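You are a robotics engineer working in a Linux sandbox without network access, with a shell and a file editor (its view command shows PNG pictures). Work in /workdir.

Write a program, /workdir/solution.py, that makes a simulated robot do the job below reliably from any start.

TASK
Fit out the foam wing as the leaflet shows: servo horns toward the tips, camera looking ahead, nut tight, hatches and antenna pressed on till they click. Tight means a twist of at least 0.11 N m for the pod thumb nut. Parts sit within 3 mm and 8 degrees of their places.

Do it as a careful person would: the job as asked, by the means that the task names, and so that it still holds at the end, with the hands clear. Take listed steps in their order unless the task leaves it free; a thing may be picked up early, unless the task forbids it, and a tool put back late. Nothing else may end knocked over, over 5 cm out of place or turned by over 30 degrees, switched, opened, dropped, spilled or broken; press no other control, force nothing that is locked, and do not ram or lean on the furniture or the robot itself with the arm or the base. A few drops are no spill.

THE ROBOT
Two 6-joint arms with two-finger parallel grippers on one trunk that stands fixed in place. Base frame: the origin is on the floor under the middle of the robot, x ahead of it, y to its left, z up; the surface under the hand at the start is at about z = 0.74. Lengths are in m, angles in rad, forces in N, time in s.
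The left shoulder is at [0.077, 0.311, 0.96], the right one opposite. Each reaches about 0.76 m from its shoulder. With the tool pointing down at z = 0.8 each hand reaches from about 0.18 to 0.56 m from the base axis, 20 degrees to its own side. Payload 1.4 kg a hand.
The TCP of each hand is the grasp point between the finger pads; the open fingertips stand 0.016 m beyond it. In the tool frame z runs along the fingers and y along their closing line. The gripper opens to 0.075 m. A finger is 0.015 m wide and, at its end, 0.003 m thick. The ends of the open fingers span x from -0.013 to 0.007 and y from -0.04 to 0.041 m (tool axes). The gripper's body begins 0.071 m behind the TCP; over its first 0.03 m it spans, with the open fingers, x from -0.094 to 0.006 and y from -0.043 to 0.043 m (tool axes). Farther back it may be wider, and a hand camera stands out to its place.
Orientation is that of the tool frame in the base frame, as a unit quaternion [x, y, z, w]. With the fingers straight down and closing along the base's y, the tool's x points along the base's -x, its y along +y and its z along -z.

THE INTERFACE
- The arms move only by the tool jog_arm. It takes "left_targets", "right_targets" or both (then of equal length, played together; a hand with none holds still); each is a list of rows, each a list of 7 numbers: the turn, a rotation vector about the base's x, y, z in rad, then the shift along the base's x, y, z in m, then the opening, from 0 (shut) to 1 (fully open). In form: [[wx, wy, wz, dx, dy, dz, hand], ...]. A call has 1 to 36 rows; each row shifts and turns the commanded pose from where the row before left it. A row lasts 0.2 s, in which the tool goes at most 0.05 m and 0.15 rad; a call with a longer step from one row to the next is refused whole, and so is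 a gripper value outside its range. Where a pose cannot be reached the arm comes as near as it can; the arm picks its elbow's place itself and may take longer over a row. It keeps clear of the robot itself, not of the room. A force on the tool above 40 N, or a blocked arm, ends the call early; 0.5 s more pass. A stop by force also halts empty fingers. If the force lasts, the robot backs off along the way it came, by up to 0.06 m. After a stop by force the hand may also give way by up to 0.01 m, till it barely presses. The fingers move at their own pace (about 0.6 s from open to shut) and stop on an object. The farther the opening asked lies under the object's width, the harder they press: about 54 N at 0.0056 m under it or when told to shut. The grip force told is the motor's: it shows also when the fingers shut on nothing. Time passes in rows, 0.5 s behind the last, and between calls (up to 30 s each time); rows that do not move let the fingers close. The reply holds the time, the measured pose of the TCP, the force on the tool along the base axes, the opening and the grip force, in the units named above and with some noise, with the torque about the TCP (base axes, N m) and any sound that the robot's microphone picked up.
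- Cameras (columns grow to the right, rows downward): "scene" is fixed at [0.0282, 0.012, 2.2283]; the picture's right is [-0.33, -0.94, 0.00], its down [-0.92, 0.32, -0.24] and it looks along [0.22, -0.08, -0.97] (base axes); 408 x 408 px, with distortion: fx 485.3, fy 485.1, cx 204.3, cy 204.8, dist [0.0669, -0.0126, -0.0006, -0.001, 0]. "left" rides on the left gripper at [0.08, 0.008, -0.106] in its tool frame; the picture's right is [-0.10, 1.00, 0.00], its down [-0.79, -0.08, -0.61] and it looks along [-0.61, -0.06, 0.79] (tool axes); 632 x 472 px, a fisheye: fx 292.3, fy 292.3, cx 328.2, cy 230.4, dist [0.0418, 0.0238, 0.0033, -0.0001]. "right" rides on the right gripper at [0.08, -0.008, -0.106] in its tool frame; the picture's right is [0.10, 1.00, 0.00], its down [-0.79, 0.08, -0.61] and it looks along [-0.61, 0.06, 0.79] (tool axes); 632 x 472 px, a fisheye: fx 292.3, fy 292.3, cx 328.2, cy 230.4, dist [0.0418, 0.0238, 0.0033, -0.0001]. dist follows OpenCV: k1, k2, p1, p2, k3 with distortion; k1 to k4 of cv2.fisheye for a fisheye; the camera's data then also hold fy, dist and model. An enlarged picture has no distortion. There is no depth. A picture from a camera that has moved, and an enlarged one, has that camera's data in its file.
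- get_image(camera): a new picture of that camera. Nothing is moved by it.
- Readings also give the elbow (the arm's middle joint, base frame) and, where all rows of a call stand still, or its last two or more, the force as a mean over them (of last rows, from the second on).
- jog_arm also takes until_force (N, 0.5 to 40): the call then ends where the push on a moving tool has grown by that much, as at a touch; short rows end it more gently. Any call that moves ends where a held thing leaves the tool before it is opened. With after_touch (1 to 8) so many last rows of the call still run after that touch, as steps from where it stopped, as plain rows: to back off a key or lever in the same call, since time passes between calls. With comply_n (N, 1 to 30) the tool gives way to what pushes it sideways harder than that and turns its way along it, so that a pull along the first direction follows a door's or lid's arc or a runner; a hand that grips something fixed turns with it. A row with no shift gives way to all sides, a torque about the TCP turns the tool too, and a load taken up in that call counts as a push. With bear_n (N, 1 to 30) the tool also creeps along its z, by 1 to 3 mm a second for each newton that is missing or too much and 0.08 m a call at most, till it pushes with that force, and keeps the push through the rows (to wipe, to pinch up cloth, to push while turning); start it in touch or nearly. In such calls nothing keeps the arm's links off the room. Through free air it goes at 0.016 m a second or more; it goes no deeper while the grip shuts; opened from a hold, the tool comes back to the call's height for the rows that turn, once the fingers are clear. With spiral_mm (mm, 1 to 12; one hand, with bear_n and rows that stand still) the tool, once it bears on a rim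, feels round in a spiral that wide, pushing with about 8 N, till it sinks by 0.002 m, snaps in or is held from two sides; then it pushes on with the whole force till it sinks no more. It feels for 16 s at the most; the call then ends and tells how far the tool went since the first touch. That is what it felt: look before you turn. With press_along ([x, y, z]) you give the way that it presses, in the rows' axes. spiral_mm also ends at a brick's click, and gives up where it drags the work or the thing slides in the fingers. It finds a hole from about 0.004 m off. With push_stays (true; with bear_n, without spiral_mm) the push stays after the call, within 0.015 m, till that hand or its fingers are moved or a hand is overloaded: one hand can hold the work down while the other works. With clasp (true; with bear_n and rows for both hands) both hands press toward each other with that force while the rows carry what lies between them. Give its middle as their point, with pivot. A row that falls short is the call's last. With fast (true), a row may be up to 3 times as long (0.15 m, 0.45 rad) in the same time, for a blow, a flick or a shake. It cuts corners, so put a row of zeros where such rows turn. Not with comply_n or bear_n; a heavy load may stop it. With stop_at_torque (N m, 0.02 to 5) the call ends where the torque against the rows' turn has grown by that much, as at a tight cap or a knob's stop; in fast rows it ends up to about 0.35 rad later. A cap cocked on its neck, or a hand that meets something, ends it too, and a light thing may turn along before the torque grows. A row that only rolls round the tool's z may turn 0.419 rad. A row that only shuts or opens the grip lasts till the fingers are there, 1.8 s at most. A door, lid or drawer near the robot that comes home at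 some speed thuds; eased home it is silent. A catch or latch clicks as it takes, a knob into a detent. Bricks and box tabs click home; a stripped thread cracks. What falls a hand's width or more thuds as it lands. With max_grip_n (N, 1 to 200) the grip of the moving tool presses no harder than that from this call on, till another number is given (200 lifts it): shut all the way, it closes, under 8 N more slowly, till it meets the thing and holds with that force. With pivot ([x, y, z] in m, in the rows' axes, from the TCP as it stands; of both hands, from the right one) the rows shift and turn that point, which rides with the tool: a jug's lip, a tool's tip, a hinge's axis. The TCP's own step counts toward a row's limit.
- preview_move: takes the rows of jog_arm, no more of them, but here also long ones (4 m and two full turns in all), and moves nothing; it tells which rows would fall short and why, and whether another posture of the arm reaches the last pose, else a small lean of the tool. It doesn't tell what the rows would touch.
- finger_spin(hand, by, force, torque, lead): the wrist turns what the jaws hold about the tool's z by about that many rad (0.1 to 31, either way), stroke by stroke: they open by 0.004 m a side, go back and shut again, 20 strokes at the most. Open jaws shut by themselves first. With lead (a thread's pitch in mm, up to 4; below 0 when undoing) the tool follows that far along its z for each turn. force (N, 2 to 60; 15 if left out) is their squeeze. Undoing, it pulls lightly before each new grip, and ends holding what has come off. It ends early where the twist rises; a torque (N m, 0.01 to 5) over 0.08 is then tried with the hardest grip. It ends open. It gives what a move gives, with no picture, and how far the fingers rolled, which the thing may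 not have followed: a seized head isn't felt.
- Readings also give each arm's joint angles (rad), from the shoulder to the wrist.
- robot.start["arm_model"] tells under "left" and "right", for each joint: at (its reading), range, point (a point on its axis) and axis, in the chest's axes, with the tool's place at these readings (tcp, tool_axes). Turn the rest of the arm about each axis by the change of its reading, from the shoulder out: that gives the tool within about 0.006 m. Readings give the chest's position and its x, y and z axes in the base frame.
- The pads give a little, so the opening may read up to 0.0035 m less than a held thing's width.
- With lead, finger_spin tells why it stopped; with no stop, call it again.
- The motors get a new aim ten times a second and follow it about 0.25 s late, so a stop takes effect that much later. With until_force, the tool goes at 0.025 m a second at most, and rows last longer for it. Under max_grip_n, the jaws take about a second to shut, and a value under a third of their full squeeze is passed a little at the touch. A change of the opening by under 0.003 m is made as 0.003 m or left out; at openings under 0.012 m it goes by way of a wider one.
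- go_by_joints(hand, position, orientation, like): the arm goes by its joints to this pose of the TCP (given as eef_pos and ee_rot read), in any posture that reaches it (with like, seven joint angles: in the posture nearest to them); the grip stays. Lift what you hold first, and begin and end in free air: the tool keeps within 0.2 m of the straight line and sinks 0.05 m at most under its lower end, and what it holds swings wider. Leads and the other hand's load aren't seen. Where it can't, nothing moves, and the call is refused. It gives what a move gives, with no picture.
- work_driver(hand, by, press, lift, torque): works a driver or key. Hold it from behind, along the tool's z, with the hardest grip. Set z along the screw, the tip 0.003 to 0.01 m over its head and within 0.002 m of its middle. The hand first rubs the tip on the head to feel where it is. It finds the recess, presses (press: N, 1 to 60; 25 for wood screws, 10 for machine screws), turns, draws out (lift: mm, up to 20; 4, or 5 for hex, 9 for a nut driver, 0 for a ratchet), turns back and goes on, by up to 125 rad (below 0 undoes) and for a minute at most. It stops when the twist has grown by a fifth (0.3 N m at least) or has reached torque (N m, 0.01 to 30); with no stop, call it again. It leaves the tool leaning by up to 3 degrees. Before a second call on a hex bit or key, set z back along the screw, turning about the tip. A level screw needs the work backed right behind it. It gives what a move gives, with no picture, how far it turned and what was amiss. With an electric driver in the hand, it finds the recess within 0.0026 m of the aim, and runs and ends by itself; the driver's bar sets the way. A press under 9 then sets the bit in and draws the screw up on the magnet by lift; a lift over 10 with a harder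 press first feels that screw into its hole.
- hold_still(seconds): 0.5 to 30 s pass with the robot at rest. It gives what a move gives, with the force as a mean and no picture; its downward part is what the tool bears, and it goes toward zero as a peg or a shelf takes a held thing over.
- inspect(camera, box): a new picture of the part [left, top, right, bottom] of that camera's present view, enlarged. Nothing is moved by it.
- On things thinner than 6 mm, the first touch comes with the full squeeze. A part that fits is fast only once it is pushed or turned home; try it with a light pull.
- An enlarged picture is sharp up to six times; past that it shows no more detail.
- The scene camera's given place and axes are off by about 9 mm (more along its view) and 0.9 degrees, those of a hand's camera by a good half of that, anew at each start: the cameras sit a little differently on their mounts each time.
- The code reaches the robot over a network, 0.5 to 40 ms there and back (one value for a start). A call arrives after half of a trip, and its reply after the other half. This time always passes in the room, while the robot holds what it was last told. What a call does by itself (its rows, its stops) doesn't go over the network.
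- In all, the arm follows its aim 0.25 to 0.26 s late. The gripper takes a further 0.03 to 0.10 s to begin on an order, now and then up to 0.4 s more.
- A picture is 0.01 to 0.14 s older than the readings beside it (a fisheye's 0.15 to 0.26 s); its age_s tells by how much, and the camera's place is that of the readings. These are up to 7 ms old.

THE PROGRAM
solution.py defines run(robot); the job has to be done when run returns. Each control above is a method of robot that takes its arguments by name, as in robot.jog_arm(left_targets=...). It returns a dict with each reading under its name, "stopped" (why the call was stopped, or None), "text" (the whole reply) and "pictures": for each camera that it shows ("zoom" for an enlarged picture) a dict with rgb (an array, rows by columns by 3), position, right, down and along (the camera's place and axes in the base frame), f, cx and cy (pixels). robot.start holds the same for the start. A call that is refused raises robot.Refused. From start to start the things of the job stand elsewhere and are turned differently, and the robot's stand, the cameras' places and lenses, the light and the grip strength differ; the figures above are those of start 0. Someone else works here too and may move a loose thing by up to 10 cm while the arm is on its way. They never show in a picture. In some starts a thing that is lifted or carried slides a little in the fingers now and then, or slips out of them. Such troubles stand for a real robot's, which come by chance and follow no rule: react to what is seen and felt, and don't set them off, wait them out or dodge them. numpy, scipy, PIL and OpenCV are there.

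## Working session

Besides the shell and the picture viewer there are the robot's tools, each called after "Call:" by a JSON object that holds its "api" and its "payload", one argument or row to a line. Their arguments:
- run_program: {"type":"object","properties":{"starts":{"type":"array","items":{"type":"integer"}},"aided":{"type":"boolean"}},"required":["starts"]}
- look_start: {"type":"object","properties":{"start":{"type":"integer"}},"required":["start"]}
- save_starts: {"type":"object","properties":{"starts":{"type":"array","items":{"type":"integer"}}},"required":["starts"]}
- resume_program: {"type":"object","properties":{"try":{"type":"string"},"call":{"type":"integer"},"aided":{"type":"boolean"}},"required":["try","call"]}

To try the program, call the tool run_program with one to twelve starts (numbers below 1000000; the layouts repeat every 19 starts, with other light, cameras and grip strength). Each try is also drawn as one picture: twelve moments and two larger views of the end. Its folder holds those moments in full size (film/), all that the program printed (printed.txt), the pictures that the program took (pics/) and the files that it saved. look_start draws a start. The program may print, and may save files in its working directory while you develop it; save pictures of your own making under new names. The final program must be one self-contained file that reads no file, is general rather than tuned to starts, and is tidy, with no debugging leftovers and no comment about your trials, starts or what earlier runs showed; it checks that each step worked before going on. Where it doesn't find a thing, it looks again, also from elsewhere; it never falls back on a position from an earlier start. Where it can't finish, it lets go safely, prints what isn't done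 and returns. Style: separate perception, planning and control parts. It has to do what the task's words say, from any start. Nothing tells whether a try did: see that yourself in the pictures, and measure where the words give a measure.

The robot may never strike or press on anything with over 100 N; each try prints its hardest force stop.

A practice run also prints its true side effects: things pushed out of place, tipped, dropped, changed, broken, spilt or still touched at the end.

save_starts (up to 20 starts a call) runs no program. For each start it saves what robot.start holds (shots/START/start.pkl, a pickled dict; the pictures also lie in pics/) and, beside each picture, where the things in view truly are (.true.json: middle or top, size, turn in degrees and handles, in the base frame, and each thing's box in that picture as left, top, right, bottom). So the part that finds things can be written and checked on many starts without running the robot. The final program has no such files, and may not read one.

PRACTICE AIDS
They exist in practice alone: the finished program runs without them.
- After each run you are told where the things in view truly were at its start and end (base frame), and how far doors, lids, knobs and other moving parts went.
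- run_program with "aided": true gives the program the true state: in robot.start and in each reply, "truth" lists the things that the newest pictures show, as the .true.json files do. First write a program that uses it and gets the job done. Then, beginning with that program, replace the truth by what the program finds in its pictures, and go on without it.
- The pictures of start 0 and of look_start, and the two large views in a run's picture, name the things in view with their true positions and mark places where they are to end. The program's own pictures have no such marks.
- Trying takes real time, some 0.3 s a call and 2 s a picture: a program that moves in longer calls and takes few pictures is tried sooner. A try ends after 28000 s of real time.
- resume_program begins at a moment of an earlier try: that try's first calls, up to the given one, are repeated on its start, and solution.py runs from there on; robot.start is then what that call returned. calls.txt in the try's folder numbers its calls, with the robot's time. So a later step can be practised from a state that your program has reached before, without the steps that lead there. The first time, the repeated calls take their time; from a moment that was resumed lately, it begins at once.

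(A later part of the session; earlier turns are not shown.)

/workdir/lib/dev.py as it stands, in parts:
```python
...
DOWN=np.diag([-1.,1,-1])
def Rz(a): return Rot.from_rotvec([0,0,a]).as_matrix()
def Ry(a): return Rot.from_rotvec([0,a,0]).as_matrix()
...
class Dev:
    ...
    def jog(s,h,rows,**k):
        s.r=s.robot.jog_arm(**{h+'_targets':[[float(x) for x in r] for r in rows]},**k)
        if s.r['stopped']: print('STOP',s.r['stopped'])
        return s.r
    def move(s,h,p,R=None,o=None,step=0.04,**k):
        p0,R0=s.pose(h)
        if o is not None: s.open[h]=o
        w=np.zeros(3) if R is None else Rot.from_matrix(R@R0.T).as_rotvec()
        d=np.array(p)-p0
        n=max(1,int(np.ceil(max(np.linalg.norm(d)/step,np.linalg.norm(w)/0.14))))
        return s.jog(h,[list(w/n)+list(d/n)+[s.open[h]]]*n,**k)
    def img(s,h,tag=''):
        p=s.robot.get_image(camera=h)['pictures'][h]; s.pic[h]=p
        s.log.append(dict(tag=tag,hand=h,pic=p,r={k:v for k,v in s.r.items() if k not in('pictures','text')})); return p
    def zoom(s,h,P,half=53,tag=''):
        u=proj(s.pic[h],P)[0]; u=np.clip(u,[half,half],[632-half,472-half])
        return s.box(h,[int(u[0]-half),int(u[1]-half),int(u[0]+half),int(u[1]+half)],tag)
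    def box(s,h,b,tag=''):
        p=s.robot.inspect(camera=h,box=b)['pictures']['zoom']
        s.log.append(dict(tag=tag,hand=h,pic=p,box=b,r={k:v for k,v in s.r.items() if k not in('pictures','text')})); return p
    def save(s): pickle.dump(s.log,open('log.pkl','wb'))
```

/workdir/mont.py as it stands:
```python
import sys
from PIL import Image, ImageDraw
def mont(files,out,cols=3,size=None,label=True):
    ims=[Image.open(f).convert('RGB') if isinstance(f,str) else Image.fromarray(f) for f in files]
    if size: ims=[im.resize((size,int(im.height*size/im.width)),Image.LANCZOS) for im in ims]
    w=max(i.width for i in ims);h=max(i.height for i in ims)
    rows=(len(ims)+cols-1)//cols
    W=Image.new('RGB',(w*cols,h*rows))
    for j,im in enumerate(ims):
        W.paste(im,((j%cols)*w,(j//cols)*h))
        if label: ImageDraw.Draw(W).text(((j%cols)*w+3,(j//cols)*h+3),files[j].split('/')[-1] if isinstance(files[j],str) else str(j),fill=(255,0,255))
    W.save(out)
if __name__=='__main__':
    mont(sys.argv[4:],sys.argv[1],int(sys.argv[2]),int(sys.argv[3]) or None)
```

Call:
{"api": "run_program", "payload": {
  "starts": [0],
  "aided": true
}}

```text
start 0: the program ran to its end; ended at 32 s after 79 calls; force stops 0; side effects: none; picture: runs/004_start0/film.png
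truly, at the start (base frame, m): foam wing middle [0.391, -0.112, 0.758], turned -89.0 degrees; carbon spar middle [0.407, -0.394, 0.75], turned -2.0 degrees; wing battery middle [0.314, 0.284, 0.756], turned -93.0 degrees; radio receiver middle [0.283, 0.213, 0.751], turned 99.0 degrees; autopilot module middle [0.394, 0.28, 0.752], turned -93.0 degrees; motor driver middle [0.335, 0.223, 0.751], turned -93.0 degrees; wing camera middle [0.449, 0.215, 0.757], turned -93.0 degrees; satellite receiver middle [0.391, 0.218, 0.752], turned -93.0 degrees; video transmitter middle [0.452, 0.277, 0.755], turned -93.0 degrees; servo middle [0.293, 0.171, 0.756], turned -93.0 degrees; servo middle [0.349, 0.168, 0.756], turned -93.0 degrees; wing fin middle [0.424, 0.167, 0.783], turned -93.0 degrees; wing fin middle [0.505, 0.162, 0.783], turned -93.0 degrees; motor pod middle [0.505, 0.244, 0.759], turned -93.0 degrees; nose hatch middle [0.335, -0.452, 0.753], turned -92.0 degrees; tail hatch middle [0.462, -0.457, 0.752], turned -92.0 degrees
truly, at the end (base frame, m): foam wing middle [0.391, -0.112, 0.758], turned -89.0 degrees; carbon spar middle [0.407, -0.394, 0.75], turned -2.0 degrees; wing battery middle [0.314, 0.284, 0.756], turned -93.0 degrees; radio receiver middle [0.283, 0.213, 0.751], turned 99.0 degrees; autopilot module middle [0.394, 0.28, 0.752], turned -93.0 degrees; motor driver middle [0.335, 0.223, 0.751], turned -93.0 degrees; wing camera middle [0.449, 0.215, 0.757], turned -93.0 degrees; satellite receiver middle [0.391, 0.218, 0.752], turned -93.0 degrees; video transmitter middle [0.452, 0.277, 0.755], turned -93.0 degrees; servo middle [0.293, 0.171, 0.756], turned -93.0 degrees; servo middle [0.349, 0.168, 0.756], turned -93.0 degrees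; wing fin middle [0.424, 0.167, 0.783], turned -93.0 degrees; wing fin middle [0.505, 0.162, 0.783], turned -93.0 degrees; motor pod middle [0.505, 0.244, 0.759], turned -93.0 degrees; nose hatch middle [0.335, -0.452, 0.753], turned -92.0 degrees; tail hatch middle [0.462, -0.457, 0.752], turned -92.0 degrees
```

```bash
cd /workdir; d=$(ls -d runs/* | tail -1); cat $d/printed.txt; python3 -c "
import pickle,sys
from mont import mont
L=pickle.load(open('$d/log.pkl','rb'))
print([(i,l['tag']) for i,l in enumerate(L)])
mont([l['pic']['rgb'] for l in L if 'box' not in l],'v/a.png',3,520)
"
```

```text
[(0, 'L0'), (1, 'L0 wing battery'), (2, 'L0 radio receiver'), (3, 'L0 autopilot module'), (4, 'L0 motor driver'), (5, 'L0 satellite receiver'), (6, 'L0 servo'), (7, 'L0 servo'), (8, 'L1'), (9, 'L1 wing camera'), (10, 'L1 video transmitter'), (11, 'L1 wing fin'), (12, 'L1 wing fin'), (13, 'L1 motor pod'), (14, 'L2'), (15, 'L2 wing battery'), (16, 'L2 radio receiver'), (17, 'L2 autopilot module'), (18, 'L2 motor driver'), (19, 'L2 wing camera'), (20, 'L2 satellite receiver'), (21, 'L2 video transmitter'), (22, 'L2 servo'), (23, 'L2 servo'), (24, 'L2 wing fin'), (25, 'L2 wing fin'), (26, 'L2 motor pod'), (27, 'L3'), (28, 'L3 wing battery'), (29, 'L3 radio receiver'), (30, 'L3 autopilot module'), (31, 'L3 motor driver'), (32, 'L3 wing camera'), (33, 'L3 satellite receiver'), (34, 'L3 video transmitter'), (35, 'L3 servo'), (36, 'L3 servo'), (37, 'L3 wing fin'), (38, 'L3 wing fin'), (39, 'L3 motor pod'), (40, 'R0'), (41, 'R0 nut'), (42, 'R0 nose'), (43, 'R0 s1'), (44, 'R1'), (45, 'R1 tail'), (46, 'R1 ant'), (47, 'R1 s2'), (48, 'R2'), (49, 'R2 nut'), (50, 'R2 nose'), (51, 'R2 tail'), (52, 'R2 ant'), (53, 'R2 s1'), (54, 'R2 s2'), (55, 'R3'), (56, 'R3 nut'), (57, 'R3 nose'), (58, 'R3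 tail'), (59, 'R3 ant'), (60, 'R3 s1'), (61, 'R3 s2')]
```

View /workdir/v/a.png

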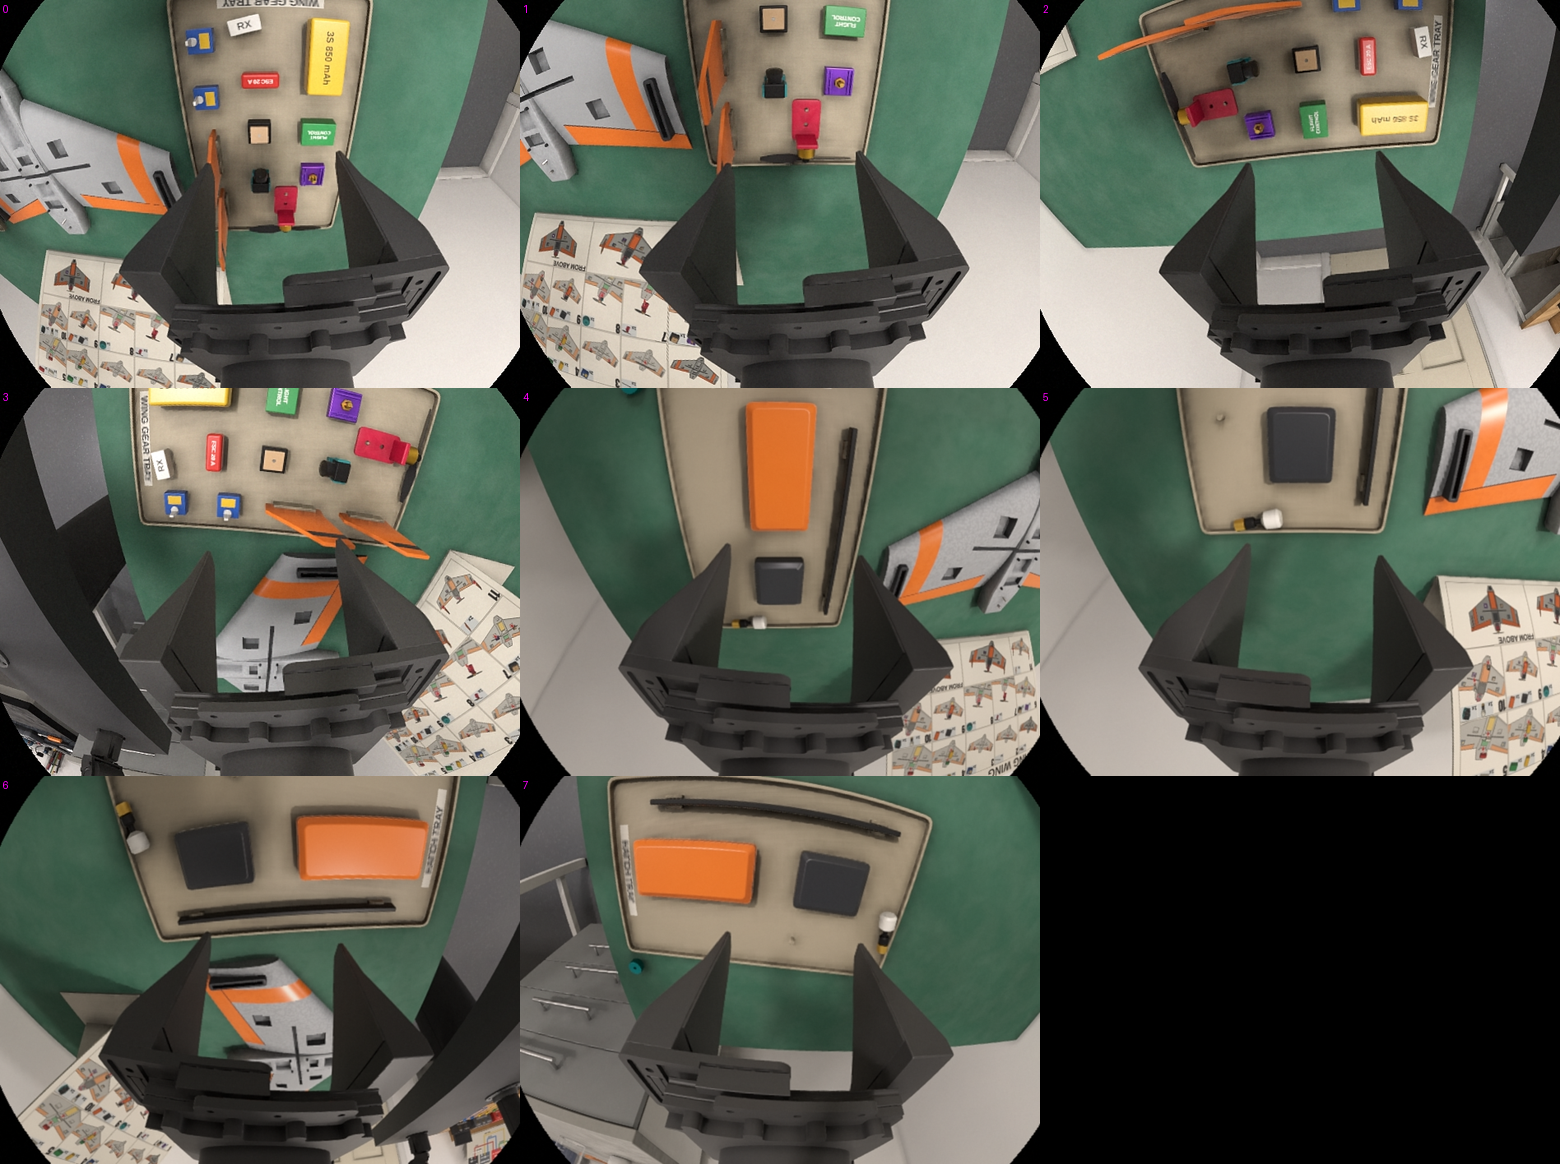

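```bash
cd /workdir; python3 -c "
import pickle,sys
from mont import mont
L=pickle.load(open('runs/004_start0/log.pkl','rb'))
mont([L[i]['pic']['rgb'][116:516,116:516] for i in (7,23,36,2,16,29,9,19,32,10,21,34,5,20,33,3,4,17)],'v/a.png',4,400)
mont([L[i]['pic']['rgb'] for i in (13,26,39,24,37,38,46,52,59)],'v/b.png',3,540)
"
```

```text
(no output)
```

View /workdir/v/a.png

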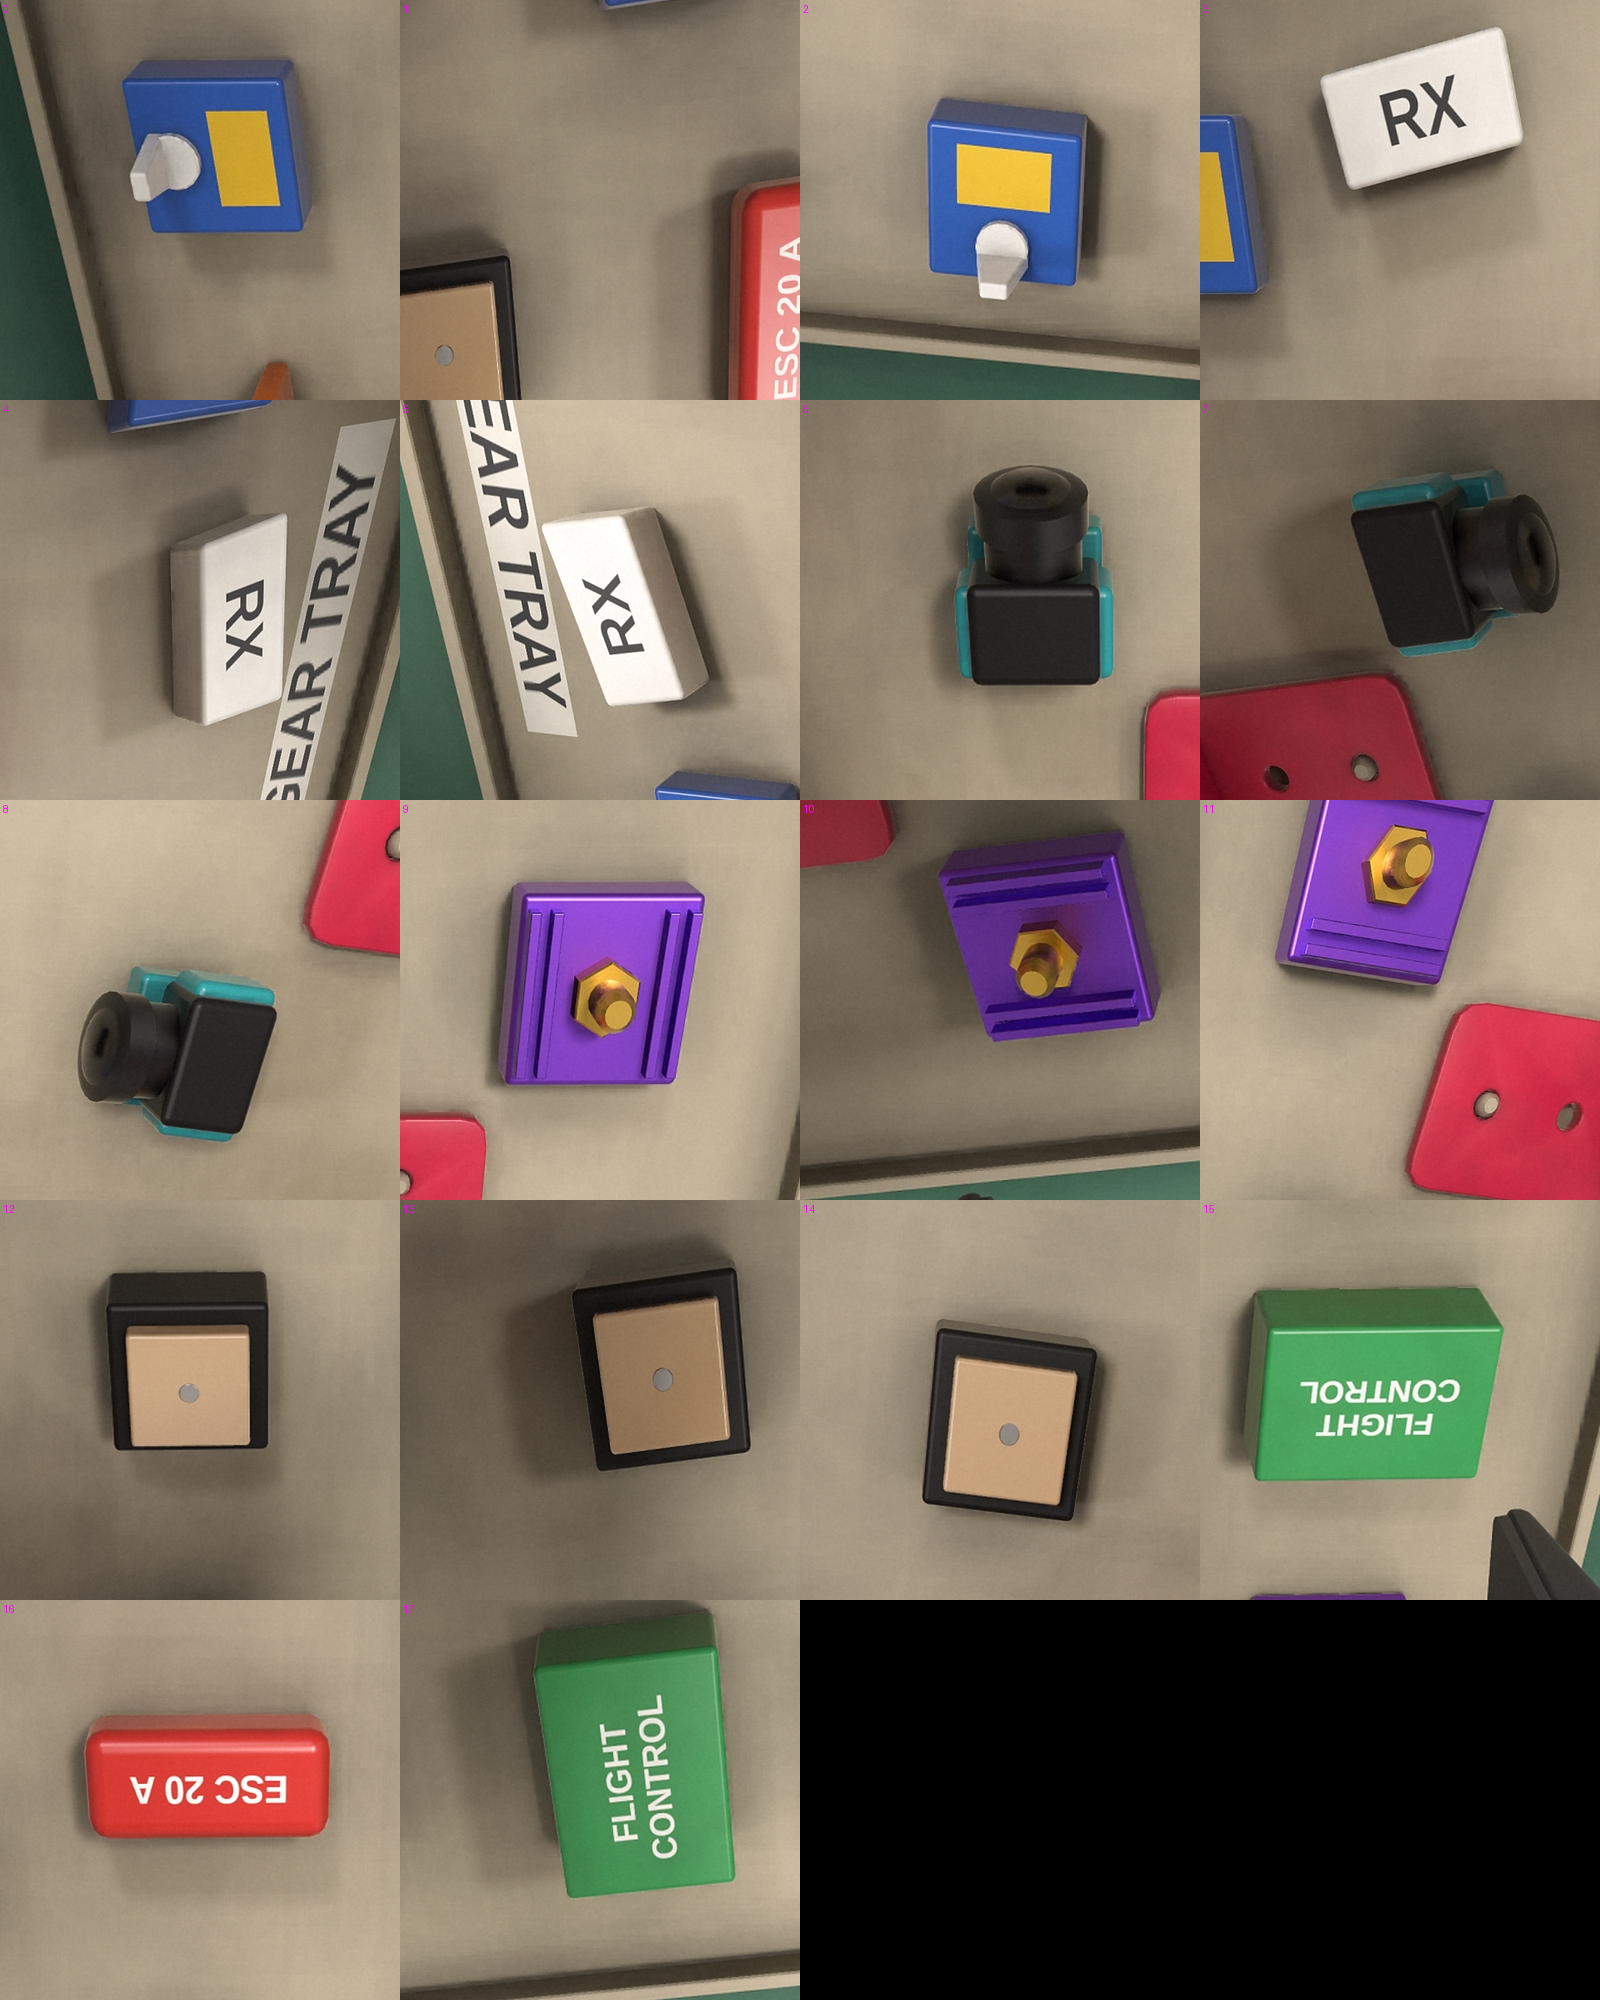

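View /workdir/v/b.png

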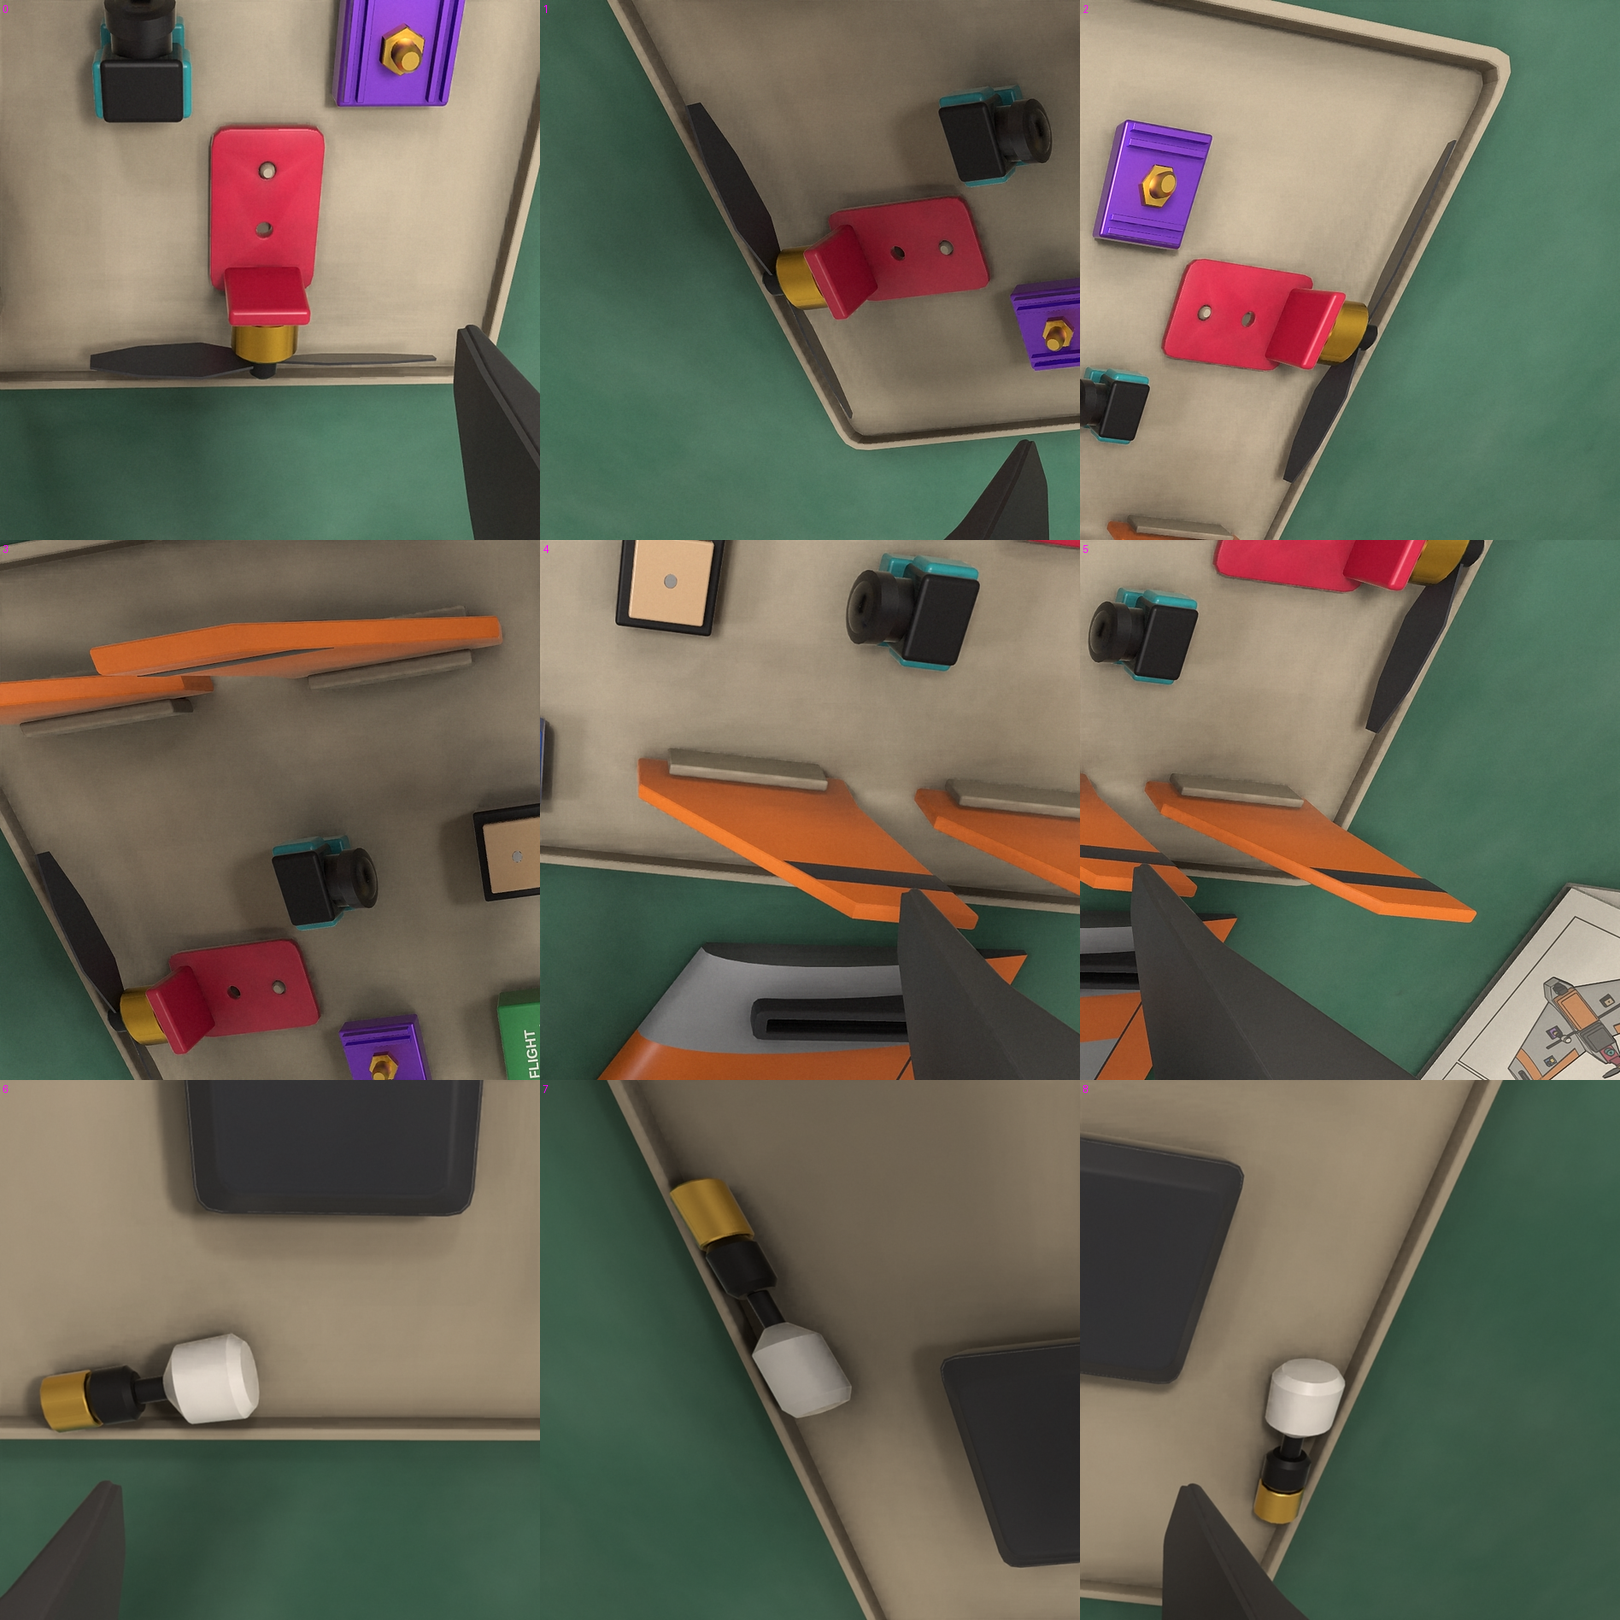

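```bash
cd /workdir
cat > solution.py <<'EOF'
import sys; sys.path.insert(0,'/workdir/lib')
from dev import *
def run(robot):
    d=Dev(robot)
    c=np.array([0.391,-0.112,0.77])
    F=dict(nose=(-0.105,0),bat=(-0.045,0),mid=(0.03,0),tail=(0.10,0),sat=(0.0,0.075),vtx=(0,-0.075),svl=(0.055,0.125),svr=(0.055,-0.125),finl=(0.075,0.2),finr=(0.075,-0.2))
    def views(h,vs):
        for vi,(p,yaw,names) in enumerate(vs):
            R=Rz(yaw)@DOWN
            d.move(h,p,R); d.move(h,p,R)
            d.img(h,f'{h}{vi}')
            d.box(h,[150,0,480,200],f'{h}{vi} wide')
            for n in names.split(): d.zoom(h,c+[*F[n],0],75,f'{h}{vi} {n}')
    views('right',[((0.30,-0.112,0.87),0,'nose bat mid sat vtx'),((0.41,-0.112,0.86),0,'mid tail sat vtx svl svr'),
      ((0.36,-0.15,0.87),1.5,'nose bat mid sat svl'),((0.44,-0.15,0.86),1.5,'mid tail sat svl'),
      ((0.38,-0.27,0.86),1.2,'vtx svr mid tail nose'),((0.43,-0.30,0.85),0,'svr finr vtx'),((0.45,-0.32,0.85),1.5,'svr finr vtx'),((0.45,-0.24,0.86),-1.3,'svr finr')])
    d.move('right',(0.3,-0.4,0.98),DOWN)
    views('left',[((0.42,0.05,0.87),0,'svl finl sat'),((0.43,0.05,0.87),-1.5,'svl sat finl mid tail'),((0.36,-0.05,0.87),-1.5,'nose bat mid vtx'),((0.42,0.02,0.88),0.9,'svl finl')])
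    # look at the right gripper from the left camera
    d.move('left',(0.30,0.15,0.97),DOWN)
    R=Rz(-np.pi/2)@Ry(-0.6)@DOWN
    d.move('left',(0.32,0.10,0.90),R)
    for k,yaw in enumerate((0,0.8,1.57,-1.0)):
        d.move('right',(0.32,-0.06,0.87),Rz(yaw)@DOWN); d.img('left',f'grip{k}'); d.zoom('left',(0.32,-0.06,0.89),90,f'grip{k} z')
    d.move('right',(0.3,-0.3,0.95),DOWN)
    for o in (1,0.6,0.3,0):
        d.move('right',(0.3,-0.3,0.95),DOWN,o=o); d.jog('right',[[0]*6+[o]]*2); d.img('right',f'fing{o}'); d.box('right',[200,150,450,330],f'fing{o} z')
    d.save()
EOF
```

```text
(no output)
```

Call:
{"api": "run_program", "payload": {
  "starts": [0]
}}

```text
start 0: the program ran to its end; ended at 66 s after 127 calls; force stops 0; side effects: none; picture: runs/005_start0/film.png
truly, at the start (base frame, m): foam wing middle [0.391, -0.112, 0.758], turned -89.0 degrees; carbon spar middle [0.407, -0.394, 0.75], turned -2.0 degrees; wing battery middle [0.314, 0.284, 0.756], turned -93.0 degrees; radio receiver middle [0.283, 0.213, 0.751], turned 99.0 degrees; autopilot module middle [0.394, 0.28, 0.752], turned -93.0 degrees; motor driver middle [0.335, 0.223, 0.751], turned -93.0 degrees; wing camera middle [0.449, 0.215, 0.757], turned -93.0 degrees; satellite receiver middle [0.391, 0.218, 0.752], turned -93.0 degrees; video transmitter middle [0.452, 0.277, 0.755], turned -93.0 degrees; servo middle [0.293, 0.171, 0.756], turned -93.0 degrees; servo middle [0.349, 0.168, 0.756], turned -93.0 degrees; wing fin middle [0.424, 0.167, 0.783], turned -93.0 degrees; wing fin middle [0.505, 0.162, 0.783], turned -93.0 degrees; motor pod middle [0.505, 0.244, 0.759], turned -93.0 degrees; nose hatch middle [0.335, -0.452, 0.753], turned -92.0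 degrees; tail hatch middle [0.462, -0.457, 0.752], turned -92.0 degrees
truly, at the end (base frame, m): foam wing middle [0.391, -0.112, 0.758], turned -89.0 degrees; carbon spar middle [0.407, -0.394, 0.75], turned -2.0 degrees; wing battery middle [0.314, 0.284, 0.756], turned -93.0 degrees; radio receiver middle [0.283, 0.213, 0.751], turned 99.0 degrees; autopilot module middle [0.394, 0.28, 0.752], turned -93.0 degrees; motor driver middle [0.335, 0.223, 0.751], turned -93.0 degrees; wing camera middle [0.449, 0.215, 0.757], turned -93.0 degrees; satellite receiver middle [0.391, 0.218, 0.752], turned -93.0 degrees; video transmitter middle [0.452, 0.277, 0.755], turned -93.0 degrees; servo middle [0.293, 0.171, 0.756], turned -93.0 degrees; servo middle [0.349, 0.168, 0.756], turned -93.0 degrees; wing fin middle [0.424, 0.167, 0.783], turned -93.0 degrees; wing fin middle [0.505, 0.162, 0.783], turned -93.0 degrees; motor pod middle [0.505, 0.244, 0.759], turned -93.0 degrees; nose hatch middle [0.335, -0.452, 0.753], turned -92.0 degrees; tail hatch middle [0.462, -0.457, 0.752], turned -92.0 degrees
```

```bash
cd /workdir; d=$(ls -d runs/* | tail -1); cat $d/printed.txt; python3 -c "
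import pickle,sys
from mont import mont
L=pickle.load(open('$d/log.pkl','rb'))
print(' '.join(f\"{i}:{l['tag']}\" for i,l in enumerate(L)))
mont([l['pic']['rgb'] for l in L if l['tag'].startswith('grip')]+[l['pic']['rgb'] for l in L if l['tag'] in ('fing1 z','fing0.3 z','fing0 z','fing0')],'v/a.png',4,420)
"
```

```text
0:right0 1:right0 wide 2:right0 nose 3:right0 bat 4:right0 mid 5:right0 sat 6:right0 vtx 7:right1 8:right1 wide 9:right1 mid 10:right1 tail 11:right1 sat 12:right1 vtx 13:right1 svl 14:right1 svr 15:right2 16:right2 wide 17:right2 nose 18:right2 bat 19:right2 mid 20:right2 sat 21:right2 svl 22:right3 23:right3 wide 24:right3 mid 25:right3 tail 26:right3 sat 27:right3 svl 28:right4 29:right4 wide 30:right4 vtx 31:right4 svr 32:right4 mid 33:right4 tail 34:right4 nose 35:right5 36:right5 wide 37:right5 svr 38:right5 finr 39:right5 vtx 40:right6 41:right6 wide 42:right6 svr 43:right6 finr 44:right6 vtx 45:right7 46:right7 wide 47:right7 svr 48:right7 finr 49:left0 50:left0 wide 51:left0 svl 52:left0 finl 53:left0 sat 54:left1 55:left1 wide 56:left1 svl 57:left1 sat 58:left1 finl 59:left1 mid 60:left1 tail 61:left2 62:left2 wide 63:left2 nose 64:left2 bat 65:left2 mid 66:left2 vtx 67:left3 68:left3 wide 69:left3 svl 70:left3 finl 71:grip0 72:grip0 z 73:grip1 74:grip1 z 75:grip2 76:grip2 z 77:grip3 78:grip3 z 79:fing1 80:fing1 z 81:fing0.6 82:fing0.6 z 83:fing0.3 84:fing0.3 z 85:fing0 86:fing0 z
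```

View /workdir/v/a.png

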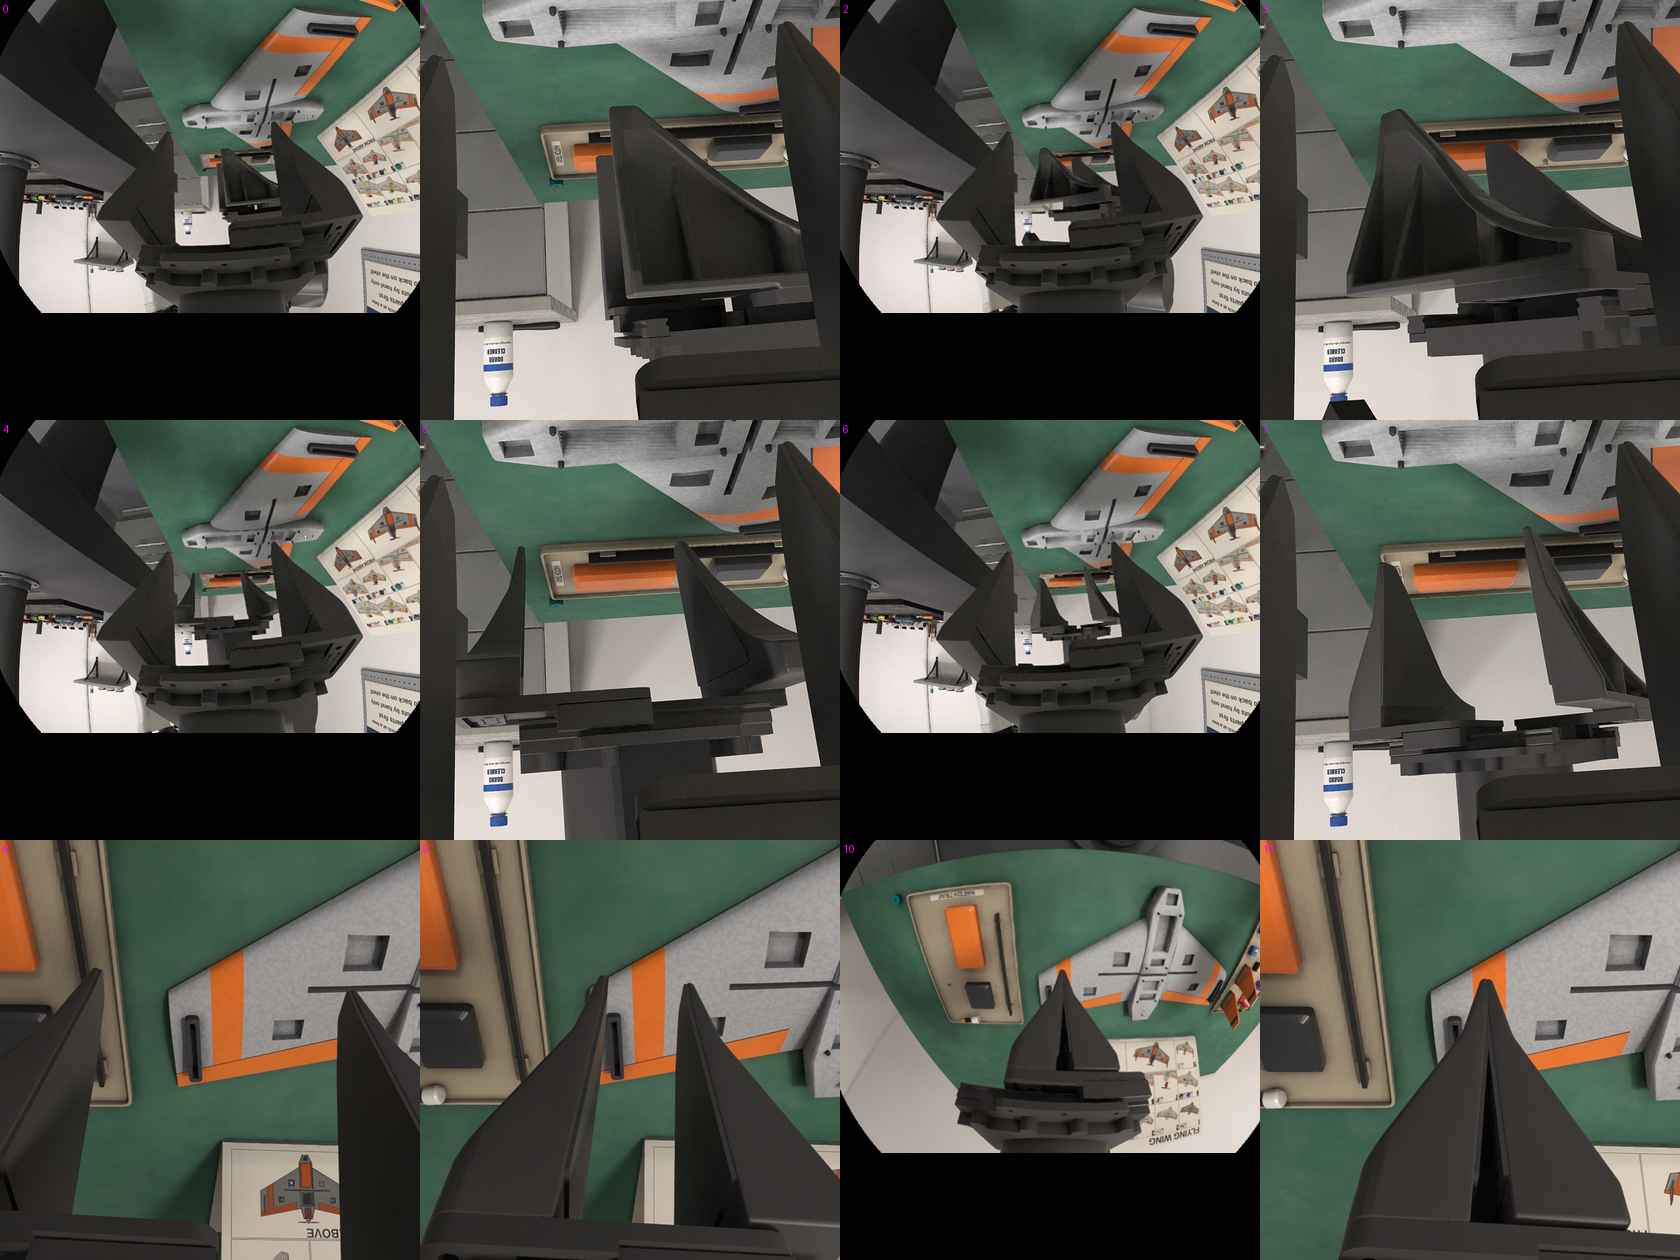

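```bash
cd /workdir; python3 -c "
import pickle,sys
from mont import mont
L=pickle.load(open('runs/005_start0/log.pkl','rb'))
mont([L[i]['pic']['rgb'] for i in (2,9,10,19,25,33,38,43,58,37,30,23)],'v/a.png',4,450)
"
```

```text
(no output)
```

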